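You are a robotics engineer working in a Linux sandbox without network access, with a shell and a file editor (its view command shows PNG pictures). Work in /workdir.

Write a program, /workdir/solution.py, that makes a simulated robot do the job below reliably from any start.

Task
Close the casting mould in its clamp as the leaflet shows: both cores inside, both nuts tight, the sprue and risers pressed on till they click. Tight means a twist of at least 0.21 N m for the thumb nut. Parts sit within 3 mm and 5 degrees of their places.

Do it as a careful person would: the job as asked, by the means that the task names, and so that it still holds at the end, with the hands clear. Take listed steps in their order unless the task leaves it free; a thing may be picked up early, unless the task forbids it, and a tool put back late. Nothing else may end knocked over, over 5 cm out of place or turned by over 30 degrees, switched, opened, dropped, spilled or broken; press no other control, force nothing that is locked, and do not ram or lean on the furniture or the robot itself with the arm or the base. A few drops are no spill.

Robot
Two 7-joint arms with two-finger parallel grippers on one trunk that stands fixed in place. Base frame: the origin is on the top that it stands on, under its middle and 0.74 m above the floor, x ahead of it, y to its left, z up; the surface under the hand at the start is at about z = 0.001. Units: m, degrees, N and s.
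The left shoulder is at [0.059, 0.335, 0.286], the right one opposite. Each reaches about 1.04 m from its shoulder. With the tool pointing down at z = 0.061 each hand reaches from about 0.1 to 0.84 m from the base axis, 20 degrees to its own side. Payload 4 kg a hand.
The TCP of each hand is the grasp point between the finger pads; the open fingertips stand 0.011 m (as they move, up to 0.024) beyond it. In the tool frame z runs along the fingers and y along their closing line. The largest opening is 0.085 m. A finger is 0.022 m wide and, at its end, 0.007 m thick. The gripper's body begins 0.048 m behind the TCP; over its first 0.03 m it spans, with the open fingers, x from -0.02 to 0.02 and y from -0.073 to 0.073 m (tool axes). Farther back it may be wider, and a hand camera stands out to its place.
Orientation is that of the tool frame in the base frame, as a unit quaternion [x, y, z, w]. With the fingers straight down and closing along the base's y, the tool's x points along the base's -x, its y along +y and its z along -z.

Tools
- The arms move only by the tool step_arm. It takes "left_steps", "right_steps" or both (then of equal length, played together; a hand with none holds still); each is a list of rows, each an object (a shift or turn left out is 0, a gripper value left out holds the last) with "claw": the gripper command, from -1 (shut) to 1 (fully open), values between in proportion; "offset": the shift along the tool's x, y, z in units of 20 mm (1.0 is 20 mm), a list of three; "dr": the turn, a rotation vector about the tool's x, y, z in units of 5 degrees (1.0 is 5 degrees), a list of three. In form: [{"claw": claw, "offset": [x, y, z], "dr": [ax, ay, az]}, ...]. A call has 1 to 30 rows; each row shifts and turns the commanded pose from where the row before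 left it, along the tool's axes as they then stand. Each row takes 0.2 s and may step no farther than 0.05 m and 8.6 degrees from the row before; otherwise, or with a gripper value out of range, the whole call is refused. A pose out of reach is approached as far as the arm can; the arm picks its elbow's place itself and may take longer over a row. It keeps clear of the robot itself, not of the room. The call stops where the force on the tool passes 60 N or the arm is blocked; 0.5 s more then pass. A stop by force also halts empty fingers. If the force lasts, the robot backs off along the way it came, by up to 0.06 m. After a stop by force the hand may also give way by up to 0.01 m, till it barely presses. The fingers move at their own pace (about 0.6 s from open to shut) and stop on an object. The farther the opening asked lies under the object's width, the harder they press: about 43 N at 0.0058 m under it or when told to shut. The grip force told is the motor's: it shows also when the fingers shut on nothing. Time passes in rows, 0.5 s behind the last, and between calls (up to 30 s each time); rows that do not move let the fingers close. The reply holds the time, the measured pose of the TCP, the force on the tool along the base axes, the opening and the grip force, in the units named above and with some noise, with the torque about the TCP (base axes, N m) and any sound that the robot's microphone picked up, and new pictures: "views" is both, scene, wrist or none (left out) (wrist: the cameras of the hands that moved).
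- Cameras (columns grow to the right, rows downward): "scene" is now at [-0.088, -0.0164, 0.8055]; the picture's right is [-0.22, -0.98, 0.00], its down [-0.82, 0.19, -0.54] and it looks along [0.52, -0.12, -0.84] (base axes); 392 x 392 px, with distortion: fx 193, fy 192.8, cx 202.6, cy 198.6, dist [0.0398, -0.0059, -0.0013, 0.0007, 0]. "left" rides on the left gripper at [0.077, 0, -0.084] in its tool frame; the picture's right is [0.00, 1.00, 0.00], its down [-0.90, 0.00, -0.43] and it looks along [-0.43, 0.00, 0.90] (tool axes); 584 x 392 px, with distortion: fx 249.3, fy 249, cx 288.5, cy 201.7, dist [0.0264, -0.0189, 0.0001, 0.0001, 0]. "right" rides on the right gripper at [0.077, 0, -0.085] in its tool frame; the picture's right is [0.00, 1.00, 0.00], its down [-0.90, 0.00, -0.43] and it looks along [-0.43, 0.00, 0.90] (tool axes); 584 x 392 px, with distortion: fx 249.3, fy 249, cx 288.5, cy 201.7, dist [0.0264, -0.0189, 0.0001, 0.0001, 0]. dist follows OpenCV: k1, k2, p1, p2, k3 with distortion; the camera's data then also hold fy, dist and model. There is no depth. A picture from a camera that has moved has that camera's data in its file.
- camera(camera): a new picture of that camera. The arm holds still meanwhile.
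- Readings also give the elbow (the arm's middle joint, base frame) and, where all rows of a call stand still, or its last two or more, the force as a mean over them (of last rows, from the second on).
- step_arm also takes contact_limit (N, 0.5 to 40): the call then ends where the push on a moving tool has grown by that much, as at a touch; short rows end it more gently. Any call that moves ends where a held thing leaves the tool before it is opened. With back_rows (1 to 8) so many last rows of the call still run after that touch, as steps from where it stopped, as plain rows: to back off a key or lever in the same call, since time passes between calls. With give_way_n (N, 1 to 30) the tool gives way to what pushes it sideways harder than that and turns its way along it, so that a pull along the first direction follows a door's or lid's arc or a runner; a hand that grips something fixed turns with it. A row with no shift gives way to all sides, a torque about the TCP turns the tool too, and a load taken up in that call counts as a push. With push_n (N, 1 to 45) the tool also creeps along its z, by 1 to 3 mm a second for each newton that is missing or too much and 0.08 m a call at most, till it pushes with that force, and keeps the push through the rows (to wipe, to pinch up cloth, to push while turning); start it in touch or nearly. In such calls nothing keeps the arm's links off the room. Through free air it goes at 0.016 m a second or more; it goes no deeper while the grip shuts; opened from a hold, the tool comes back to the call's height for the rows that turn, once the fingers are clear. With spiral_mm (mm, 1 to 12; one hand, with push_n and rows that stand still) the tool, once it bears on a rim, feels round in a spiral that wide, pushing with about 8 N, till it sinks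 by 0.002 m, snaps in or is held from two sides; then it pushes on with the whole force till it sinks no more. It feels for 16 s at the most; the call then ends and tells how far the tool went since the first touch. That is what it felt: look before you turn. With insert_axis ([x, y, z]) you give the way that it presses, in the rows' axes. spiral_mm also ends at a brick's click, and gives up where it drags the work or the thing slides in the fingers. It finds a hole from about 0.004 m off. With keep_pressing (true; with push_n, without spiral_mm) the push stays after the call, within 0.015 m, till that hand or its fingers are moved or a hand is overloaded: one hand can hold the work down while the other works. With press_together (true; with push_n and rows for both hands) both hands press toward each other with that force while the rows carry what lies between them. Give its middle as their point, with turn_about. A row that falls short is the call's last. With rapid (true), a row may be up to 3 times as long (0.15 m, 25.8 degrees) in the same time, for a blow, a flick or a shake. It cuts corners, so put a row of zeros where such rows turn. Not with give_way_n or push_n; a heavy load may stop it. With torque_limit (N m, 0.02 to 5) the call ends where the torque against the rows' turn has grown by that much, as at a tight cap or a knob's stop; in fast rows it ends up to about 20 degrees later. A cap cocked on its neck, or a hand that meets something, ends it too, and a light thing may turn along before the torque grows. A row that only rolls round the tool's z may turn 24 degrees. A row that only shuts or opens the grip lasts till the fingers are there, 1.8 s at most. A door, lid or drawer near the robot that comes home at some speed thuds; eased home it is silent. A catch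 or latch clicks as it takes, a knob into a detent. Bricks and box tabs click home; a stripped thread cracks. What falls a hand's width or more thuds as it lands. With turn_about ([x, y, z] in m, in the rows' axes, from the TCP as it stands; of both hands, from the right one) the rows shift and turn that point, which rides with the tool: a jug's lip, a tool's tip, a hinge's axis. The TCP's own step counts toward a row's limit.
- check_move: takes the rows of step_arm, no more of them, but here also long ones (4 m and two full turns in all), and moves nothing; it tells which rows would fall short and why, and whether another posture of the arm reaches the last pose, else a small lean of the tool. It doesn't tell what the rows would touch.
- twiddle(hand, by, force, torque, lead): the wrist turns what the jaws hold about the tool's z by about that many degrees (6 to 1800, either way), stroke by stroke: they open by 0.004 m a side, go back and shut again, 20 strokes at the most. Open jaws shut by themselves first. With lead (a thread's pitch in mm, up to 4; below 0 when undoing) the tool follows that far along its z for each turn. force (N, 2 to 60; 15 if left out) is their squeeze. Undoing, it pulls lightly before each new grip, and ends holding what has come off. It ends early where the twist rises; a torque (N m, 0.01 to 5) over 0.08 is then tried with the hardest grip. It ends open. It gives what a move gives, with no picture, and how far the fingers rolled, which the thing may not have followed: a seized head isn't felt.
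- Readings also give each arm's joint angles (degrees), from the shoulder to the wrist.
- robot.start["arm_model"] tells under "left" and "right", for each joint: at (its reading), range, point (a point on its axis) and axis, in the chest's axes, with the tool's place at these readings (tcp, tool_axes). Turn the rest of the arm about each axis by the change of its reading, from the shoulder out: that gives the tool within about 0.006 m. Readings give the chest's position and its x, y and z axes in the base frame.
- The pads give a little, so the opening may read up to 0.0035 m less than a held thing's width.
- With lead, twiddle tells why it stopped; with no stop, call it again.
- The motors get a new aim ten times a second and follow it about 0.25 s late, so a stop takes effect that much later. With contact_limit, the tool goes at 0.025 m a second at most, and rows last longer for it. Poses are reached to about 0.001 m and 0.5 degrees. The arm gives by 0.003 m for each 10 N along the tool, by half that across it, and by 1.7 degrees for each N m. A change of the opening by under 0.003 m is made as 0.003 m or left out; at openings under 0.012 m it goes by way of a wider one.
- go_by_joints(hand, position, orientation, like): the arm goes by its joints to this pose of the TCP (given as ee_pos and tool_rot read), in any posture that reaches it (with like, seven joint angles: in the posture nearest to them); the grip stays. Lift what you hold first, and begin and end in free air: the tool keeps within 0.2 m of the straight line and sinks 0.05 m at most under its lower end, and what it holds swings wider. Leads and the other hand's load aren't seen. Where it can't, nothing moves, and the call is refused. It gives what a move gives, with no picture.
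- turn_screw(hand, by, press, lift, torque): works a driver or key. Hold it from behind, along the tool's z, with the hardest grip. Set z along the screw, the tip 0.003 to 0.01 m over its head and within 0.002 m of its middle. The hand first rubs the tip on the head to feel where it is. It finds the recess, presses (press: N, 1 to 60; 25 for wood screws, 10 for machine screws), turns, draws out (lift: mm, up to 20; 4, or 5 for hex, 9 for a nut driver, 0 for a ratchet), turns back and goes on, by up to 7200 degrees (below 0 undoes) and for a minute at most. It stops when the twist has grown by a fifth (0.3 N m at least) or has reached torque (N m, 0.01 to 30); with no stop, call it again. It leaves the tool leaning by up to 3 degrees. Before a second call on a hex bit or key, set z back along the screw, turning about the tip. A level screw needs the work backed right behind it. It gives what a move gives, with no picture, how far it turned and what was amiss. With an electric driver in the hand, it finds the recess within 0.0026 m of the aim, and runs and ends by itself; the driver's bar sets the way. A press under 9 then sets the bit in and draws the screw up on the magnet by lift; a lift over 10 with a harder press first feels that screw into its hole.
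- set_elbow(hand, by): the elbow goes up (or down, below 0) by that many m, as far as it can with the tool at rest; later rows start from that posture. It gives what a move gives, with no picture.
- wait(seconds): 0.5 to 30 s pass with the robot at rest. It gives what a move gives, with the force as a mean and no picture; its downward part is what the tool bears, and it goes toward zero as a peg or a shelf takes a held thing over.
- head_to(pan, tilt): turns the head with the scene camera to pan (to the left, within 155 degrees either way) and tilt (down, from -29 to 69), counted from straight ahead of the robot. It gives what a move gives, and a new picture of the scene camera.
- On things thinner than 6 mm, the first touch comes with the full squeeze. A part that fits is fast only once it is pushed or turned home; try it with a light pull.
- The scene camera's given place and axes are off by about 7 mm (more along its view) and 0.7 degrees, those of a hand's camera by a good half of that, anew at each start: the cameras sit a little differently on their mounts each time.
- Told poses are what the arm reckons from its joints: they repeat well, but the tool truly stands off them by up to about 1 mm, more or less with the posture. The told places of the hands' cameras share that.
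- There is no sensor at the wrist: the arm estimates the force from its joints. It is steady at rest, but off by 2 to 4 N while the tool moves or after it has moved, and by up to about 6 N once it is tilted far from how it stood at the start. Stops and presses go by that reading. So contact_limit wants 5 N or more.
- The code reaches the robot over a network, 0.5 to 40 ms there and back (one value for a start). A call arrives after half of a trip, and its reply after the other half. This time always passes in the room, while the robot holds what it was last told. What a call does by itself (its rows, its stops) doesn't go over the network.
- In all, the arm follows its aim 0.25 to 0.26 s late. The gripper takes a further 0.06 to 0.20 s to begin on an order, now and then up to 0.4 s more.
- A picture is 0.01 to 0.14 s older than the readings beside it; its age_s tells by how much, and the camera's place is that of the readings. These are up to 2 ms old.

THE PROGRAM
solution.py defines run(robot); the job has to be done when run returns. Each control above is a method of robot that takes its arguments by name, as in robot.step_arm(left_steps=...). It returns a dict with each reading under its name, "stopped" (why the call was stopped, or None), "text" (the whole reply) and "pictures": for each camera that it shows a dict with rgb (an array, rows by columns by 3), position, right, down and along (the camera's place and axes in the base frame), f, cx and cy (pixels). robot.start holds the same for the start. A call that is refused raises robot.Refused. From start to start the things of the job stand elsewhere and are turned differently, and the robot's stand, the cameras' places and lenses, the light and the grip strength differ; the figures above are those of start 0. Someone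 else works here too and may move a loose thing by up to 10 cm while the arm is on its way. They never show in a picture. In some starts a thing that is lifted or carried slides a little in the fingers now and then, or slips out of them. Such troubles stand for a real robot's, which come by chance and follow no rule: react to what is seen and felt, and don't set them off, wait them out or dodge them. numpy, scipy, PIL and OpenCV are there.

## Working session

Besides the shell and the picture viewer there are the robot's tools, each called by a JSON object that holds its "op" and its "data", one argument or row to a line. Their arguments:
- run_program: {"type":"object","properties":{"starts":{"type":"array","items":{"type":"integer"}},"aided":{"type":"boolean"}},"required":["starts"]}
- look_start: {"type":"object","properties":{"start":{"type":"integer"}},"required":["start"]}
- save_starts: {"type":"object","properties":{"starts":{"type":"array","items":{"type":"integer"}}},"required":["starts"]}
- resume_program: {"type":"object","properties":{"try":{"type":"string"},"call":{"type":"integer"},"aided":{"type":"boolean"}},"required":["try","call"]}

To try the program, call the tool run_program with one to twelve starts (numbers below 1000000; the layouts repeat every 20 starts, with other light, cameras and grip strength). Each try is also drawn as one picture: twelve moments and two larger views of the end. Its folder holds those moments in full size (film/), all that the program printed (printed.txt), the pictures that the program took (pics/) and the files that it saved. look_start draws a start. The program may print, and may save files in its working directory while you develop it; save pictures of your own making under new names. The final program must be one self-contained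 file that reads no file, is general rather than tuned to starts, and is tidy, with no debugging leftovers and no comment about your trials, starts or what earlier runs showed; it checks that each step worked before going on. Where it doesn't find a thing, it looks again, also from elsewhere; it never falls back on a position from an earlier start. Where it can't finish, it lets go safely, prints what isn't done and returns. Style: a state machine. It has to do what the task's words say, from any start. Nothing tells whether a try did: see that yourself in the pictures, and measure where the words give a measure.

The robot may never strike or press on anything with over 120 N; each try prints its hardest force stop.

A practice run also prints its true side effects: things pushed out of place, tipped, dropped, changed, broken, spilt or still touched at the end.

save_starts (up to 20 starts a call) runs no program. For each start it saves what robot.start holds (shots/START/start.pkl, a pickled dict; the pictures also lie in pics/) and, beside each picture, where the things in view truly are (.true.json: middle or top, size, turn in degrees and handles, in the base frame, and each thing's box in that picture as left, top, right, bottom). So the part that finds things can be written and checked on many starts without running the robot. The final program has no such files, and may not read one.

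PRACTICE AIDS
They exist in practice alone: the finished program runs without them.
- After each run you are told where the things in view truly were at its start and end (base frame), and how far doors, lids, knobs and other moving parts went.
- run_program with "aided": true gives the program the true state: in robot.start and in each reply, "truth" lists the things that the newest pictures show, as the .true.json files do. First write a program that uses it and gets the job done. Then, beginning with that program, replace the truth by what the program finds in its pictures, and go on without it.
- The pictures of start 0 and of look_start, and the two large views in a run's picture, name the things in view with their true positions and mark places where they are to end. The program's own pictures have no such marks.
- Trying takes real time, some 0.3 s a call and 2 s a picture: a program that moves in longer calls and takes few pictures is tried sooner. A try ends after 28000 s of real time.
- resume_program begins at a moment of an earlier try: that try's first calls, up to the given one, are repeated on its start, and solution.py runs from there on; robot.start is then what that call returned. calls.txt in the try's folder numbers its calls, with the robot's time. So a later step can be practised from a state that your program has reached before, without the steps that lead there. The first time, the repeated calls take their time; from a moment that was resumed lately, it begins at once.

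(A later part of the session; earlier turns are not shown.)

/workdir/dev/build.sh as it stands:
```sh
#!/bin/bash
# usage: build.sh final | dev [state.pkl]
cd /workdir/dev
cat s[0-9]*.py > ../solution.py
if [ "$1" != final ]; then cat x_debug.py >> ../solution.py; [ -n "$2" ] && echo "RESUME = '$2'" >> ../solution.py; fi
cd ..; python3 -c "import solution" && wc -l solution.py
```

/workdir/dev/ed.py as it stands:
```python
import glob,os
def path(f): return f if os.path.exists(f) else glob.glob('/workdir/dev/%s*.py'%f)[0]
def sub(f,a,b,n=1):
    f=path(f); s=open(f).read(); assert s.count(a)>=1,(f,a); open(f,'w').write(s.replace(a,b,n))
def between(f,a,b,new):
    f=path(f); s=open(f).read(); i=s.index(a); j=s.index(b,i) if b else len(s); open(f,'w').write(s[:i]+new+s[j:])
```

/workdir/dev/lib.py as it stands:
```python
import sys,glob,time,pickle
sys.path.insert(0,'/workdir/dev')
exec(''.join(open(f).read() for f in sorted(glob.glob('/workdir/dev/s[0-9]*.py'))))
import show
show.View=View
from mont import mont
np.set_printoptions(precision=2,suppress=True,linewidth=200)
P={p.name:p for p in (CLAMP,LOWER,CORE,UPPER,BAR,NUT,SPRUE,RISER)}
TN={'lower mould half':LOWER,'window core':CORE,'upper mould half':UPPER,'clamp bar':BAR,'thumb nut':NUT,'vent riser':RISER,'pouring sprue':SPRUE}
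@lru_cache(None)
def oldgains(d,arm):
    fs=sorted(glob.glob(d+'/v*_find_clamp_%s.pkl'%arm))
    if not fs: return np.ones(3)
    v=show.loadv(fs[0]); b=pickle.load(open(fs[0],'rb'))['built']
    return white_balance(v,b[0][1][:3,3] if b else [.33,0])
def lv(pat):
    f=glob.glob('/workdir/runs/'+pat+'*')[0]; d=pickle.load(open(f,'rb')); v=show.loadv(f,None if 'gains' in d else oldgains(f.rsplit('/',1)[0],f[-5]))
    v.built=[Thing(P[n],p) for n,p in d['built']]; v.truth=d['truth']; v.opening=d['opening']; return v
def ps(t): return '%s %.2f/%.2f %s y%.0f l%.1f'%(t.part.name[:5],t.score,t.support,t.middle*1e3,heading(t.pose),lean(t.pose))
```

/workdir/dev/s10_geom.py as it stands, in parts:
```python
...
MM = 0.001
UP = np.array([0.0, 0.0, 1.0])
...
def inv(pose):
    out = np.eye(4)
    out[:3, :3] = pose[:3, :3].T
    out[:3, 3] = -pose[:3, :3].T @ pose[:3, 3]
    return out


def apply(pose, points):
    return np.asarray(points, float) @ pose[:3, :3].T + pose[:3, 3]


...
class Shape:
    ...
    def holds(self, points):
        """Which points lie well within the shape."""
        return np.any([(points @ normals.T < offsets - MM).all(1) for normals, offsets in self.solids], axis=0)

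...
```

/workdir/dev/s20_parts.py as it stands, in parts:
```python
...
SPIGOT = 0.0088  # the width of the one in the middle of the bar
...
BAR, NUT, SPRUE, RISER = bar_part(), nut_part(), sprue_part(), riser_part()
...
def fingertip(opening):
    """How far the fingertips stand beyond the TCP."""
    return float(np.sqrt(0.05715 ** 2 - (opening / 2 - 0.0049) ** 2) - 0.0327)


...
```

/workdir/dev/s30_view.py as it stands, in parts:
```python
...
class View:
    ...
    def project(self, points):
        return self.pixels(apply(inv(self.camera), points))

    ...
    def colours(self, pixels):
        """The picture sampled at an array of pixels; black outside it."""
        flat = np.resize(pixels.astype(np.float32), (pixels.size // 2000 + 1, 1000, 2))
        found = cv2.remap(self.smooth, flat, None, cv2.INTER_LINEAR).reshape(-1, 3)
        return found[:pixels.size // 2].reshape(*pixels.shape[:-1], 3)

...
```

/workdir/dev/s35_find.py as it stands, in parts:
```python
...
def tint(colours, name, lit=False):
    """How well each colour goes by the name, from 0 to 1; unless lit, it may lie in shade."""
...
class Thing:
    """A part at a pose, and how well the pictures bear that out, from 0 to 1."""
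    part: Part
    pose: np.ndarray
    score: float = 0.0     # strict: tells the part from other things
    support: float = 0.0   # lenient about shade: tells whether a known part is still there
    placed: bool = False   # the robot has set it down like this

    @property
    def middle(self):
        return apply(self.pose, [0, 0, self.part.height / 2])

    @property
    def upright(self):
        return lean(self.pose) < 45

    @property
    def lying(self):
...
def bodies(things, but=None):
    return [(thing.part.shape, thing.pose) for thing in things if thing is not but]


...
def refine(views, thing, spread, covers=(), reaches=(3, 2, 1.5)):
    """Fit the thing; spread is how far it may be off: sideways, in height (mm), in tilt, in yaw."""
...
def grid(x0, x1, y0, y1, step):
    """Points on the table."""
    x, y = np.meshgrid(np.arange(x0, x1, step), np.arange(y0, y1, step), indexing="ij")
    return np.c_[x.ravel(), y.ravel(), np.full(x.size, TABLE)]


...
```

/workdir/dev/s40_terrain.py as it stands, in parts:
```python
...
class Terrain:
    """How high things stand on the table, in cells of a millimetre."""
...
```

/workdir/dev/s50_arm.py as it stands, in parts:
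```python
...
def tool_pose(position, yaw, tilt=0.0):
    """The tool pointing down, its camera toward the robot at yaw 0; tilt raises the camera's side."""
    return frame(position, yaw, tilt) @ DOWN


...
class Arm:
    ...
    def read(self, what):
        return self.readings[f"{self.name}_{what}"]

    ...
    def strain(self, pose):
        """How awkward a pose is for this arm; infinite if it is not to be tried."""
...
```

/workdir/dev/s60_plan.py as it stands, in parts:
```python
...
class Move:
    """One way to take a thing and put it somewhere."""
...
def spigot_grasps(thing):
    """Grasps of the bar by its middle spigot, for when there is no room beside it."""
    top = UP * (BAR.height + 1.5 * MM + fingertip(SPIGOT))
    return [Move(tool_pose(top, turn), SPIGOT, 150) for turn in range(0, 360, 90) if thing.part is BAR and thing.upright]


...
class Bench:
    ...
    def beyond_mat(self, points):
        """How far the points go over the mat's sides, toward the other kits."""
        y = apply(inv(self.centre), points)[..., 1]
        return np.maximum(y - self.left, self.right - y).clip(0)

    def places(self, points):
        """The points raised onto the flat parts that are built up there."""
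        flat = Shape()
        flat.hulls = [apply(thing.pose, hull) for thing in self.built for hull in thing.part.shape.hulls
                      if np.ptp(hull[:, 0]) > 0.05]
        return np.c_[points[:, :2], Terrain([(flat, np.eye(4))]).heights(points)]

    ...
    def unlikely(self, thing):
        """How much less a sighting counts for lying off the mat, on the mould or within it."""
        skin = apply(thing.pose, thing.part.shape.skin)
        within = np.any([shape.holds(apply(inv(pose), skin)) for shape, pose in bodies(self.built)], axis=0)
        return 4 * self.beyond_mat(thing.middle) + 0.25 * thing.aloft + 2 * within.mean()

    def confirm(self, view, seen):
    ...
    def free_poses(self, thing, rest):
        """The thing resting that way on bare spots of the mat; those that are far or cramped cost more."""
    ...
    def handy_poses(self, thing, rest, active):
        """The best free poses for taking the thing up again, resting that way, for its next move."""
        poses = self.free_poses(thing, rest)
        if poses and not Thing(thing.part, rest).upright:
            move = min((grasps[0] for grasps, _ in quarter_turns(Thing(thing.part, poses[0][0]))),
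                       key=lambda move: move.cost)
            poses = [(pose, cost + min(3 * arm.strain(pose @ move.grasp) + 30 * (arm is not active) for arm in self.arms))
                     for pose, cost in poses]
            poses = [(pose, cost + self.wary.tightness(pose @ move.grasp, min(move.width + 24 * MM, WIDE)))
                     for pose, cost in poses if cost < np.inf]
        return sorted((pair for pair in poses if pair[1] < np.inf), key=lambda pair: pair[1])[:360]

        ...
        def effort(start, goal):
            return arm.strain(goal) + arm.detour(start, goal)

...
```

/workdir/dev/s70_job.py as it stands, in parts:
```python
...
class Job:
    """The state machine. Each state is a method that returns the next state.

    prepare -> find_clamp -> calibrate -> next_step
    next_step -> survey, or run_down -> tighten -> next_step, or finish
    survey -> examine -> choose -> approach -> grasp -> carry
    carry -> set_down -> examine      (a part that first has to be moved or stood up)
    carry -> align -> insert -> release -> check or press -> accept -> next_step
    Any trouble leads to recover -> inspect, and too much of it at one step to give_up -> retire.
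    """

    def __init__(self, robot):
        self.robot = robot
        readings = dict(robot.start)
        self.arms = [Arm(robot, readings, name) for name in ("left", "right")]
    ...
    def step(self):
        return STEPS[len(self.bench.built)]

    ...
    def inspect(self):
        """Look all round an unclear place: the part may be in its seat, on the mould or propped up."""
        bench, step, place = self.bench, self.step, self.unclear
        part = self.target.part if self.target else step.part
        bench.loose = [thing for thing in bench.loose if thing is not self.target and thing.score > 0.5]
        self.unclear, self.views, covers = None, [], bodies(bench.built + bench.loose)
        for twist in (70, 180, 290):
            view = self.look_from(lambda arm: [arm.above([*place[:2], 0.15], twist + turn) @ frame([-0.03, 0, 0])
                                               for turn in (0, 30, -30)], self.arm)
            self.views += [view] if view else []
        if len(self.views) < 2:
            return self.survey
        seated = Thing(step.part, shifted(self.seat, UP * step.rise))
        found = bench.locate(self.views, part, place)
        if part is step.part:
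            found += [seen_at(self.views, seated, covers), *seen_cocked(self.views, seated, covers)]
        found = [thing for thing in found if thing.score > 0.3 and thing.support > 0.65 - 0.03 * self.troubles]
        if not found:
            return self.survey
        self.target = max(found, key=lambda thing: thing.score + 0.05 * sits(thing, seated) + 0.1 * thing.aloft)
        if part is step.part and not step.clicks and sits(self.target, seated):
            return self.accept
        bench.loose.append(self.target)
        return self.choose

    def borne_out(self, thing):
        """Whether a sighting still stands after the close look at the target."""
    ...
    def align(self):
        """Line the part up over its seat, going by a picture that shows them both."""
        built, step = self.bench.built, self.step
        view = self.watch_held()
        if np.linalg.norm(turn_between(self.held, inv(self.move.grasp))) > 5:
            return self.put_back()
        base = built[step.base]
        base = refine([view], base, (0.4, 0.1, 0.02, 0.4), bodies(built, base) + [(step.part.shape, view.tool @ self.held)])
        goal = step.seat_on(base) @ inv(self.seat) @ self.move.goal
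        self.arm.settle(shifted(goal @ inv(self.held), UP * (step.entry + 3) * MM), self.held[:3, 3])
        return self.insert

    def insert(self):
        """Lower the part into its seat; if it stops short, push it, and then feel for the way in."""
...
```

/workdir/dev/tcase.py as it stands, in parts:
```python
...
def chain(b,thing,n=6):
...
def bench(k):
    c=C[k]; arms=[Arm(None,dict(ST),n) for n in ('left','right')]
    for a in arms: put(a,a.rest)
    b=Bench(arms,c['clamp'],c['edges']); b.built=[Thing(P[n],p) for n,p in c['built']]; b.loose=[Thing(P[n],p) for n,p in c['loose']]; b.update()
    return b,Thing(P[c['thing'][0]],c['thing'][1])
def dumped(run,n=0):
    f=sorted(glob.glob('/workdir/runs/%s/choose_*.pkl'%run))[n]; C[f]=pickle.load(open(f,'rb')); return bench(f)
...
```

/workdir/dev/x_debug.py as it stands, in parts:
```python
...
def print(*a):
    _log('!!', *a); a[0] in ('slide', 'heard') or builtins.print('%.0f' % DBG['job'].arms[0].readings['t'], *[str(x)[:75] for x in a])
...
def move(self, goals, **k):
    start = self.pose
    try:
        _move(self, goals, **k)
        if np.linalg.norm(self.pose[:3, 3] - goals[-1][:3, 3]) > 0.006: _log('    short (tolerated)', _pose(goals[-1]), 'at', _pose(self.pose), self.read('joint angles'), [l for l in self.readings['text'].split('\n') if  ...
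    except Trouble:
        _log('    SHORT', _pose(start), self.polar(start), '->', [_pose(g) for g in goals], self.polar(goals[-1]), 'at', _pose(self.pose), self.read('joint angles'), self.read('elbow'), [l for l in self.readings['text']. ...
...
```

View /workdir/b.png

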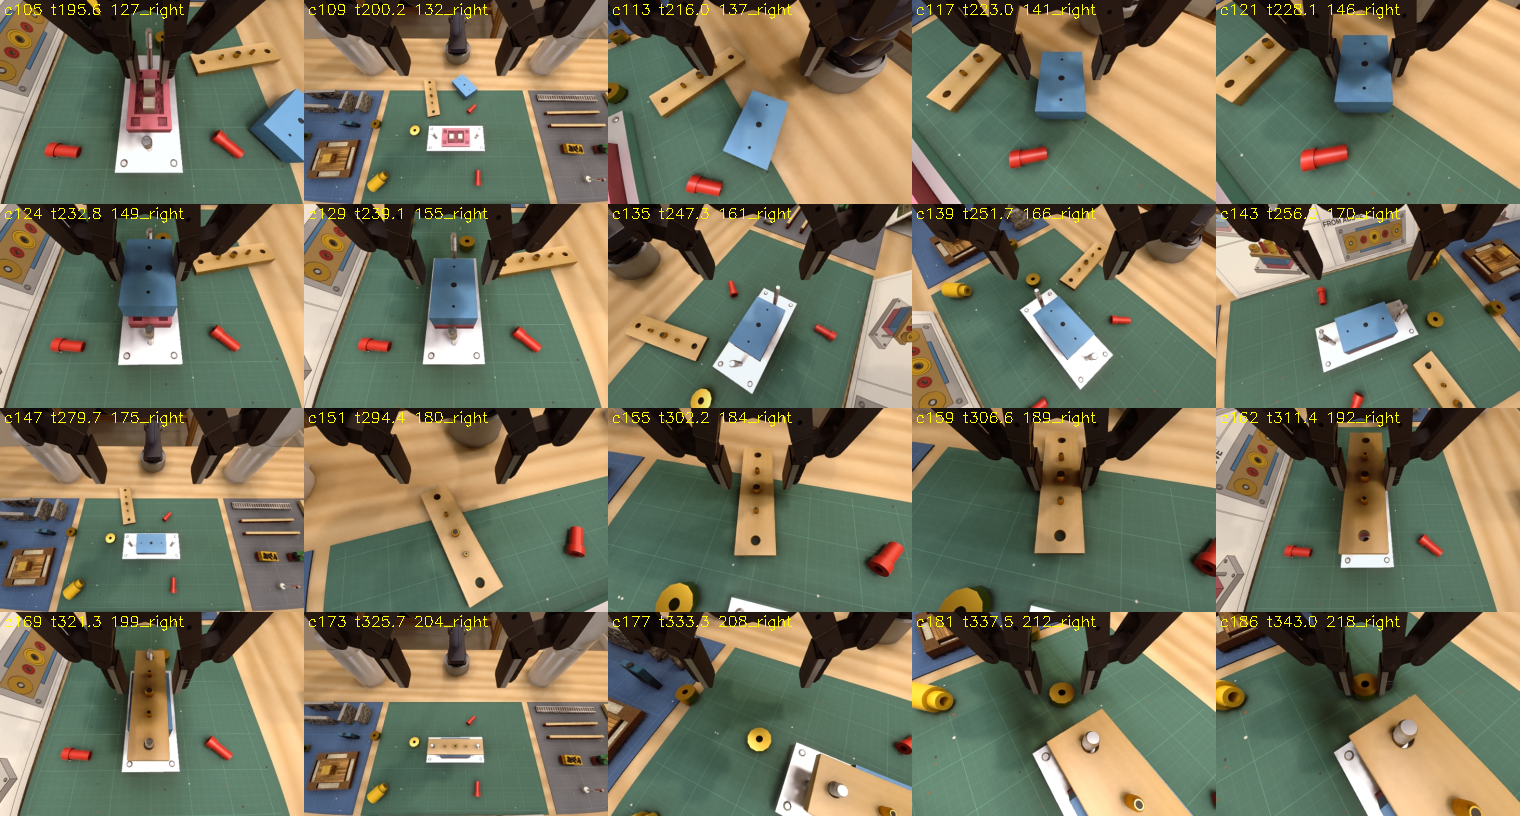

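View /workdir/a.png

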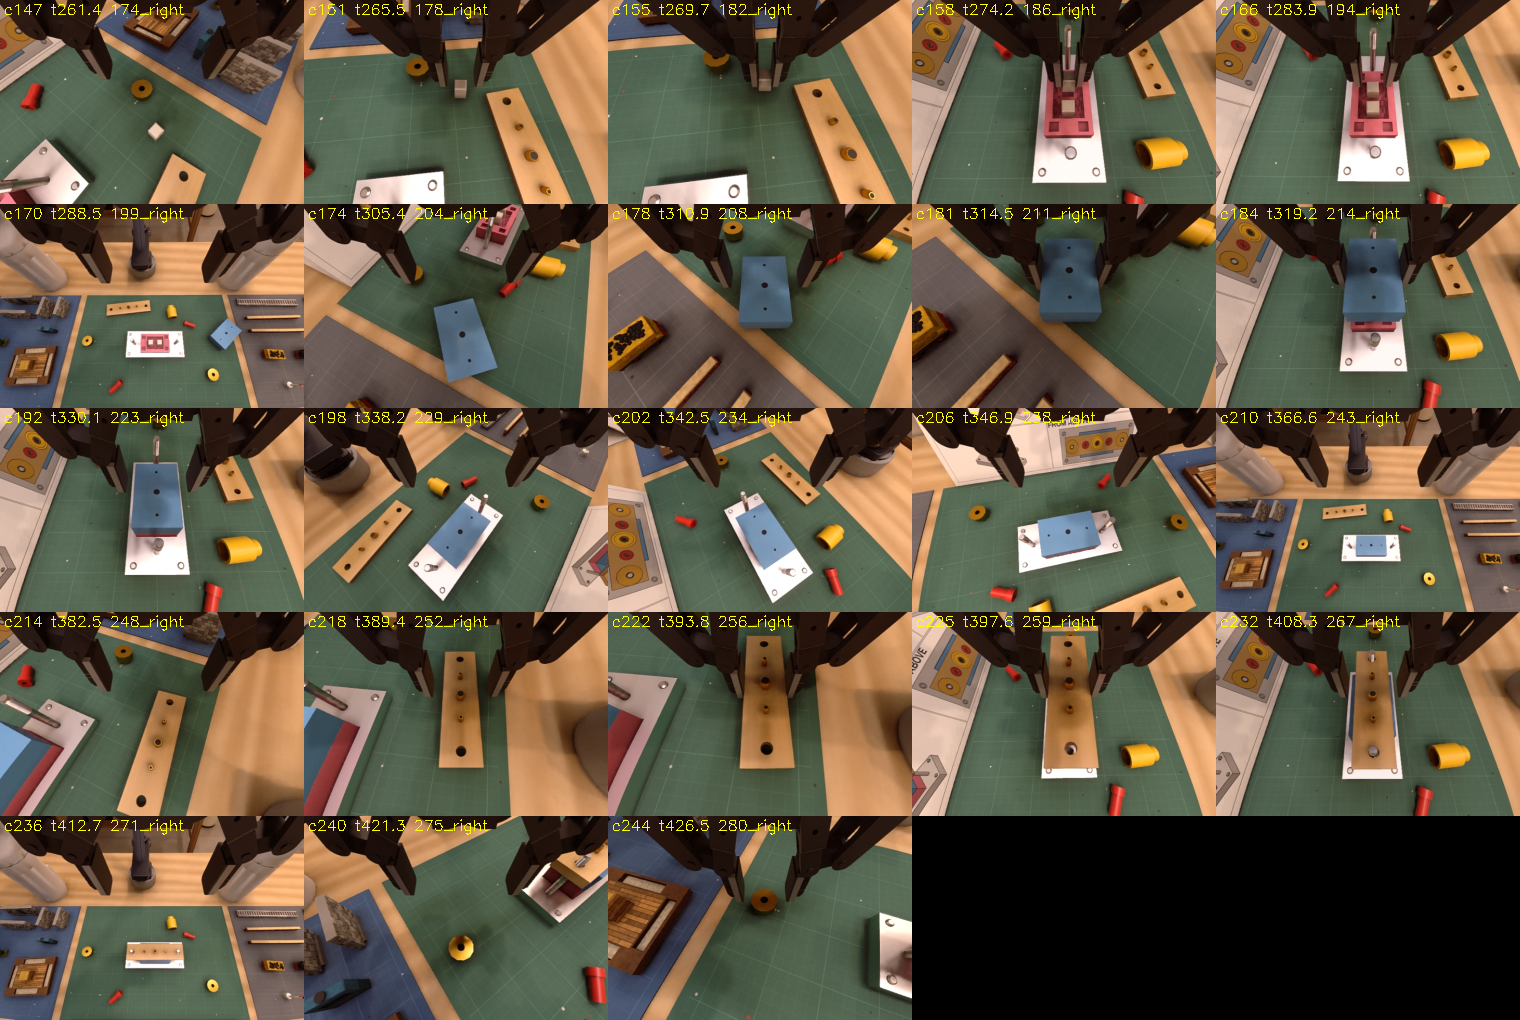

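```bash
cd /workdir && awk 'length>120 {print FILENAME":"FNR": "$0}' dev/s[0-9]*.py; python3 -m pyflakes --version 2>/dev/null; python3 - <<'E'
import re,glob
s=''.join(open(f).read() for f in sorted(glob.glob('/workdir/dev/s[0-9]*.py')))
for n in set(re.findall(r'def (\w+)',s))|set(re.findall(r'^([A-Z_]+) =',s,re.M))|set(re.findall(r'self\.(\w+)',s)):
    if len(re.findall(r'\b'+n+r'\b',s))<2 and not n.startswith('__'): print('unused',n)
E
```

```text
dev/s35_find.py:228:         near = places[np.any([tint(view.colours(view.project(places[:, None] + ring)), part.colour, lit=True).mean(1) > 0.4
dev/s60_plan.py:89:     return [Move(tool_pose(top, turn), SPIGOT, 150) for turn in range(0, 360, 90) if thing.part is BAR and thing.upright]
dev/s60_plan.py:152:         self.known, self.wary, self.passed_over = Terrain(here + robot), Terrain(here + beside + robot), Terrain(here + beside)
dev/s60_plan.py:198:         points = grid(self.near - margin, min(self.far, self.far + margin), self.right - margin, self.left + margin, step)
dev/s60_plan.py:250:             poses = [(pose, cost + min(3 * arm.strain(pose @ move.grasp) + 30 * (arm is not active) for arm in self.arms))
dev/s70_job.py:385:         base = refine([view], base, (0.4, 0.1, 0.02, 0.4), bodies(built, base) + [(step.part.shape, view.tool @ self.held)])
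```

```bash
cd /workdir && python3 - <<'E'
import sys; sys.path.insert(0,'dev')
from ed import *
sub('s35','''        near = places[np.any([tint(view.colours(view.project(places[:, None] + ring)), part.colour, lit=True).mean(1) > 0.4
                              for view in views], axis=0)]
''','''        tints = [tint(view.colours(view.project(places[:, None] + ring)), part.colour, lit=True) for view in views]
        near = places[np.mean(tints, axis=2).max(0) > 0.4]
''')
sub('s60','''    top = UP * (BAR.height + 1.5 * MM + fingertip(SPIGOT))
    return [Move(tool_pose(top, turn), SPIGOT, 150) for turn in range(0, 360, 90) if thing.part is BAR and thing.upright]
''','''    if thing.part is not BAR or not thing.upright:
        return []
    top = UP * (BAR.height + 1.5 * MM + fingertip(SPIGOT))
    return [Move(tool_pose(top, turn), SPIGOT, 150) for turn in range(0, 360, 90)]
''')
sub('s60','''        self.known, self.wary, self.passed_over = Terrain(here + robot), Terrain(here + beside + robot), Terrain(here + beside)
''','''        self.known = Terrain(here + robot)          # for a hand that comes straight down
        self.wary = Terrain(here + beside + robot)  # for one that leans
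        self.passed_over = Terrain(here + beside)   # for one on its way
''')
sub('s60','''        points = grid(self.near - margin, min(self.far, self.far + margin), self.right - margin, self.left + margin, step)
''','''        points = grid(self.near - margin, self.far + min(margin, 0), self.right - margin, self.left + margin, step)
''')
sub('s60','''        poses = self.free_poses(thing, rest)
        if poses and not Thing(thing.part, rest).upright:
''','''        def effort(tool):
            return min(3 * arm.strain(tool) + 30 * (arm is not active) for arm in self.arms)

        poses = self.free_poses(thing, rest)
        if poses and not Thing(thing.part, rest).upright:
''')
sub('s60','''            poses = [(pose, cost + min(3 * arm.strain(pose @ move.grasp) + 30 * (arm is not active) for arm in self.arms))
                     for pose, cost in poses]
''','''            poses = [(pose, cost + effort(pose @ move.grasp)) for pose, cost in poses]
''')
sub('s70','''        base = built[step.base]
        base = refine([view], base, (0.4, 0.1, 0.02, 0.4), bodies(built, base) + [(step.part.shape, view.tool @ self.held)])
''','''        covers = bodies(built, built[step.base]) + [(step.part.shape, view.tool @ self.held)]
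        base = refine([view], built[step.base], (0.4, 0.1, 0.02, 0.4), covers)
''')
sub('s70','''    survey -> examine -> choose -> approach -> grasp -> carry
''','''    survey -> examine (-> inspect, if in doubt) -> choose -> approach -> grasp -> carry
''')
sub('s35','''    @property
    def ways_up(self):''','''    def share_within(self, others):
        """How much of it lies within the other things."""
        skin = apply(self.pose, self.part.shape.skin)
        return np.any([shape.holds(apply(inv(pose), skin)) for shape, pose in bodies(others)], axis=0).mean()

    @property
    def ways_up(self):''')
sub('s60','''        skin = apply(thing.pose, thing.part.shape.skin)
        within = np.any([shape.holds(apply(inv(pose), skin)) for shape, pose in bodies(self.built)], axis=0)
        return 4 * self.beyond_mat(thing.middle) + 0.25 * thing.aloft + 2 * within.mean()
''','''        return 4 * self.beyond_mat(thing.middle) + 0.25 * thing.aloft + 2 * thing.share_within(self.built)
''')
sub('s70','''        bench.loose.append(self.target)
        return self.choose

    def borne_out''','''        bench.loose = [self.target] + [thing for thing in bench.loose if thing.share_within([self.target]) < 0.08]
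        return self.choose

    def borne_out''')
E
cat > /tmp/t5.py <<'E'
exec(open('/workdir/dev/tcase.py').read())
for run in ('038_start40','039_start43','040_start44'):
    if not glob.glob('/workdir/runs/%s/choose*'%run): continue
    b,t=dumped(run,0); print(run,ps(t),[(l.part.name,round(l.share_within([t]),2)) for l in b.loose])
    b.loose=[l for l in b.loose if l.share_within([t])<.08]
    print(chain(b,t))
E
ls runs | tail -22 | tr '\n' ' '; python3 /tmp/t5.py
```

```text
033_start58 034_start62 035_start60 036_start60 037_start60 038_start40 039_start43 040_start44 041_start64 041_start65 041_start66 041_start67 041_start68 041_start69 041_start70 041_start71 041_start72 041_start73 041_start74 041_start75 042_start73 043_start73 038_start40 clamp 0.00/0.00 [426.81 -28.45  14.94] y105 l153.3 [('riser', np.float64(0.4)), ('thumb nut', np.float64(0.0)), ('thumb nut', np.float64(0.0)), ('riser', np.float64(0.0)), ('sprue', np.float64(0.0))]
 | r w40 c322 t0>0 l153 | r w40 c101 t45>45 l90 | r w40 c205 t0>0 l90 | r w40 c50 t45>45 l0 | r w40 c50 t0>0 SEAT
039_start43 clamp 0.00/0.00 [282.82   7.37  17.25] y90 l137.4 [('sprue', np.float64(0.0)), ('riser', np.float64(0.0)), ('thumb nut', np.float64(0.01)), ('thumb nut', np.float64(0.0)), ('riser', np.float64(0.0))]
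 NONE
040_start44 clamp 0.00/0.00 [375.74  26.89  14.93] y71 l153.4 [('thumb nut', np.float64(0.0)), ('thumb nut', np.float64(0.0)), ('riser', np.float64(0.0)), ('sprue', np.float64(0.0)), ('riser', np.float64(0.0))]
 | l w40 c541 t20>20 l153 | r w40 c123 t45>45 l90 | l w40 c320 t0>0 l90 | l w40 c74 t45>45 l0 | l w40 c58 t0>0 SEAT
```

```bash
cd /workdir && python3 dev/tplan.py 0..19 2>&1 | tail -25 | cut -c1-200; dev/build.sh dev
```

```text
Traceback (most recent call last):
  File "/workdir/dev/tplan.py", line 46, in <module>
    for s in sys.argv[1:]: play(int(s))
                                ~~~^^^
ValueError: invalid literal for int() with base 10: '0..19'
2096 solution.py
```

```bash
cd /workdir && nproc; seq 0 19 | xargs -P 4 -n 5 python3 dev/tplan.py 2>&1 | tail -25 | cut -c1-260
```

```text
2
0 lo rS:30 |co rS:64 |co rS:79 |up rS:27 |cl rS:26 |th lS:29 |th lS:8 |sp lU:82 lS:16 |ri lR12/0:191 lU:48 lS:37 |ri lR13/0:144 lU:48 lS:36 cpu 8
5 lo rS:37 |co rS:10 |co rS:39 |up lS:6 |cl lS:35 |th lS:3 |th lS:4 |sp lU:57 lS:12 |ri lR12/0:197 lU:46 lS:28 |ri lR12/0:124 lU:39 lS:27 cpu 9
15 lo rS:87 |co rS:15 |co rS:38 |up rS:37 |cl rS:32 |th rS:26 |th rS:6 |sp rR29/0:184 rU:63 rS:12 |ri rR13/0:203 rU:65 rS:44 |ri lR12/0:211 lU:54 rS:43 cpu 10
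10 lo rS:48 |co rS:19 |co rS:26 |up rS:38 |cl lS:57 |th lS:24 |th lS:15 |sp lR40/0:227 rU:43 rS:17 |ri rR12/0:196 lU:47 lS:32 |ri lR13/0:196 rU:41 rS:30 cpu 11
6 lo rS:35 |co rS:19 |co rS:28 |up rS:19 |cl lS:37 |th rS:45 |th rS:8 |sp rR29/0:189 rU:47 rS:14 |ri rR13/0:197 rU:55 rS:39 |ri rR13/0:177 lU:56 lS:35 cpu 9
1 lo rS:116 |co rS:38 |co |up rS:43 |cl lS:53 |th rS:51 |th rS:41 |sp rR29/0:186 lU:39 lS:22 |ri lR12/0:176 lU:51 lS:33 |ri lR12/0:159 lU:51 lS:27 cpu 10
16 lo rS:32 |co rS:19 |co rS:55 |up rS:60 |cl lS:52 |th lS:26 |th lS:23 |sp lR29/0:157 lU:45 lS:22 |ri lR13/0:184 lU:50 rS:57 |ri lR13/15:245 lU:50 rS:52 cpu 9
11 lo rS:31 |co rS:9 |co rS:49 |up rS:86 |cl lS:46 |th lS:14 |th lS:5 |sp lR29/0:135 lU:37 lS:12 |ri lR13/0:183 lU:39 lS:28 |ri lR12/0:156 lU:39 lS:28 cpu 10
7 lo rS:16 |co rS:11 |co |up rS:82 |cl lS:59 |th lS:9 |th rS:12 |sp lU:92 lS:11 |ri lR12/0:174 lU:49 lS:28 |ri lR12/0:200 lU:49 lS:33 cpu 8
2 lo rS:65 |co rS:90 |co rS:42 |up rS:18 |cl lS:42 |th lS:14 |th lS:40 |sp lR29/0:172 lU:47 lS:18 |ri lR35/0:235 lU:48 lS:37 |ri lR12/0:179 lU:48 lS:36 cpu 10
17 lo rS:55 |co rS:14 |co rS:46 |up rS:46 |cl rS:64 |th rS:12 |th rS:8 |sp rR29/0:175 lU:37 lS:22 |ri lR12/0:158 lU:49 lS:44 |ri lR13/0:181 lU:49 lS:43 cpu 10
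12 lo rS:81 |co rS:12 |co rS:28 |up rS:26 |cl rS:16 |th lS:32 |th lS:29 |sp lR29/0:168 lU:47 lS:17 |ri lR13/0:214 lU:48 lS:37 |ri lR12/0:157 lU:48 lS:36 cpu 10
8 lo rS:35 |co rS:12 |co rS:25 |up rS:15 |cl lS:45 |th lS:4 |th lS:16 |sp rR29/0:163 lU:45 lS:6 |ri lR12/0:187 lU:50 lS:28 |ri lR16/25:470 lU:47 lS:28 cpu 11
3 lo rS:35 |co rS:81 |co rS:25 |up rS:14 |cl rS:24 |th lS:40 |th lS:9 |sp lR29/0:146 lU:47 lS:18 |ri lR35/0:227 lU:48 lS:37 |ri rR36/0:255 lU:44 lS:36 cpu 10
18 lo rS:72 |co rS:38 |co rS:59 |up lS:23 |cl lS:33 |th rS:26 |th rS:5 |sp rR29/0:166 lU:34 lS:12 |ri lR12/0:185 lU:39 lS:28 |ri rU:103 rS:30 cpu 11
13 lo rS:37 |co rS:16 |co rS:25 |up rS:39 |cl rS:32 |th lS:60 |th lS:17 |sp rR29/0:165 lU:42 lS:17 |ri rR13/0:200 lU:44 lS:36 |ri rR12/0:195 lU:44 lS:36 cpu 10
9 lo rS:36 |co rS:22 |co rS:26 |up lS:8 |cl lS:30 |th lS:17 |th lS:6 |sp rU:87 rS:7 |ri rR12/0:181 lU:43 lS:32 |ri lR13/0:169 lU:40 lS:28 cpu 9
19 lo rS:42 |co rS:26 |co |up rS:50 |cl rS:38 |th rS:5 |th rS:11 |sp rU:55 rS:11 |ri lR12/0:150 lU:39 lS:30 |ri lU:81 lS:40 cpu 7
14 lo rS:23 |co rS:25 |co rS:35 |up rS:34 |cl lS:82 |th lS:22 |th lS:44 |sp lR40/0:214 lU:45 lS:10 |ri rR13/0:198 lU:60 lS:30 |ri cpu 7
4 lo rS:55 |co rS:33 |co rS:29 |up rS:65 |cl rS:44 |th rS:32 |th rS:18 |sp rR29/0:223 lU:41 lS:22 |ri lR13/0:195 lU:69 lS:46 |ri rR12/20:264 lU:45 rS:53 cpu 10
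```

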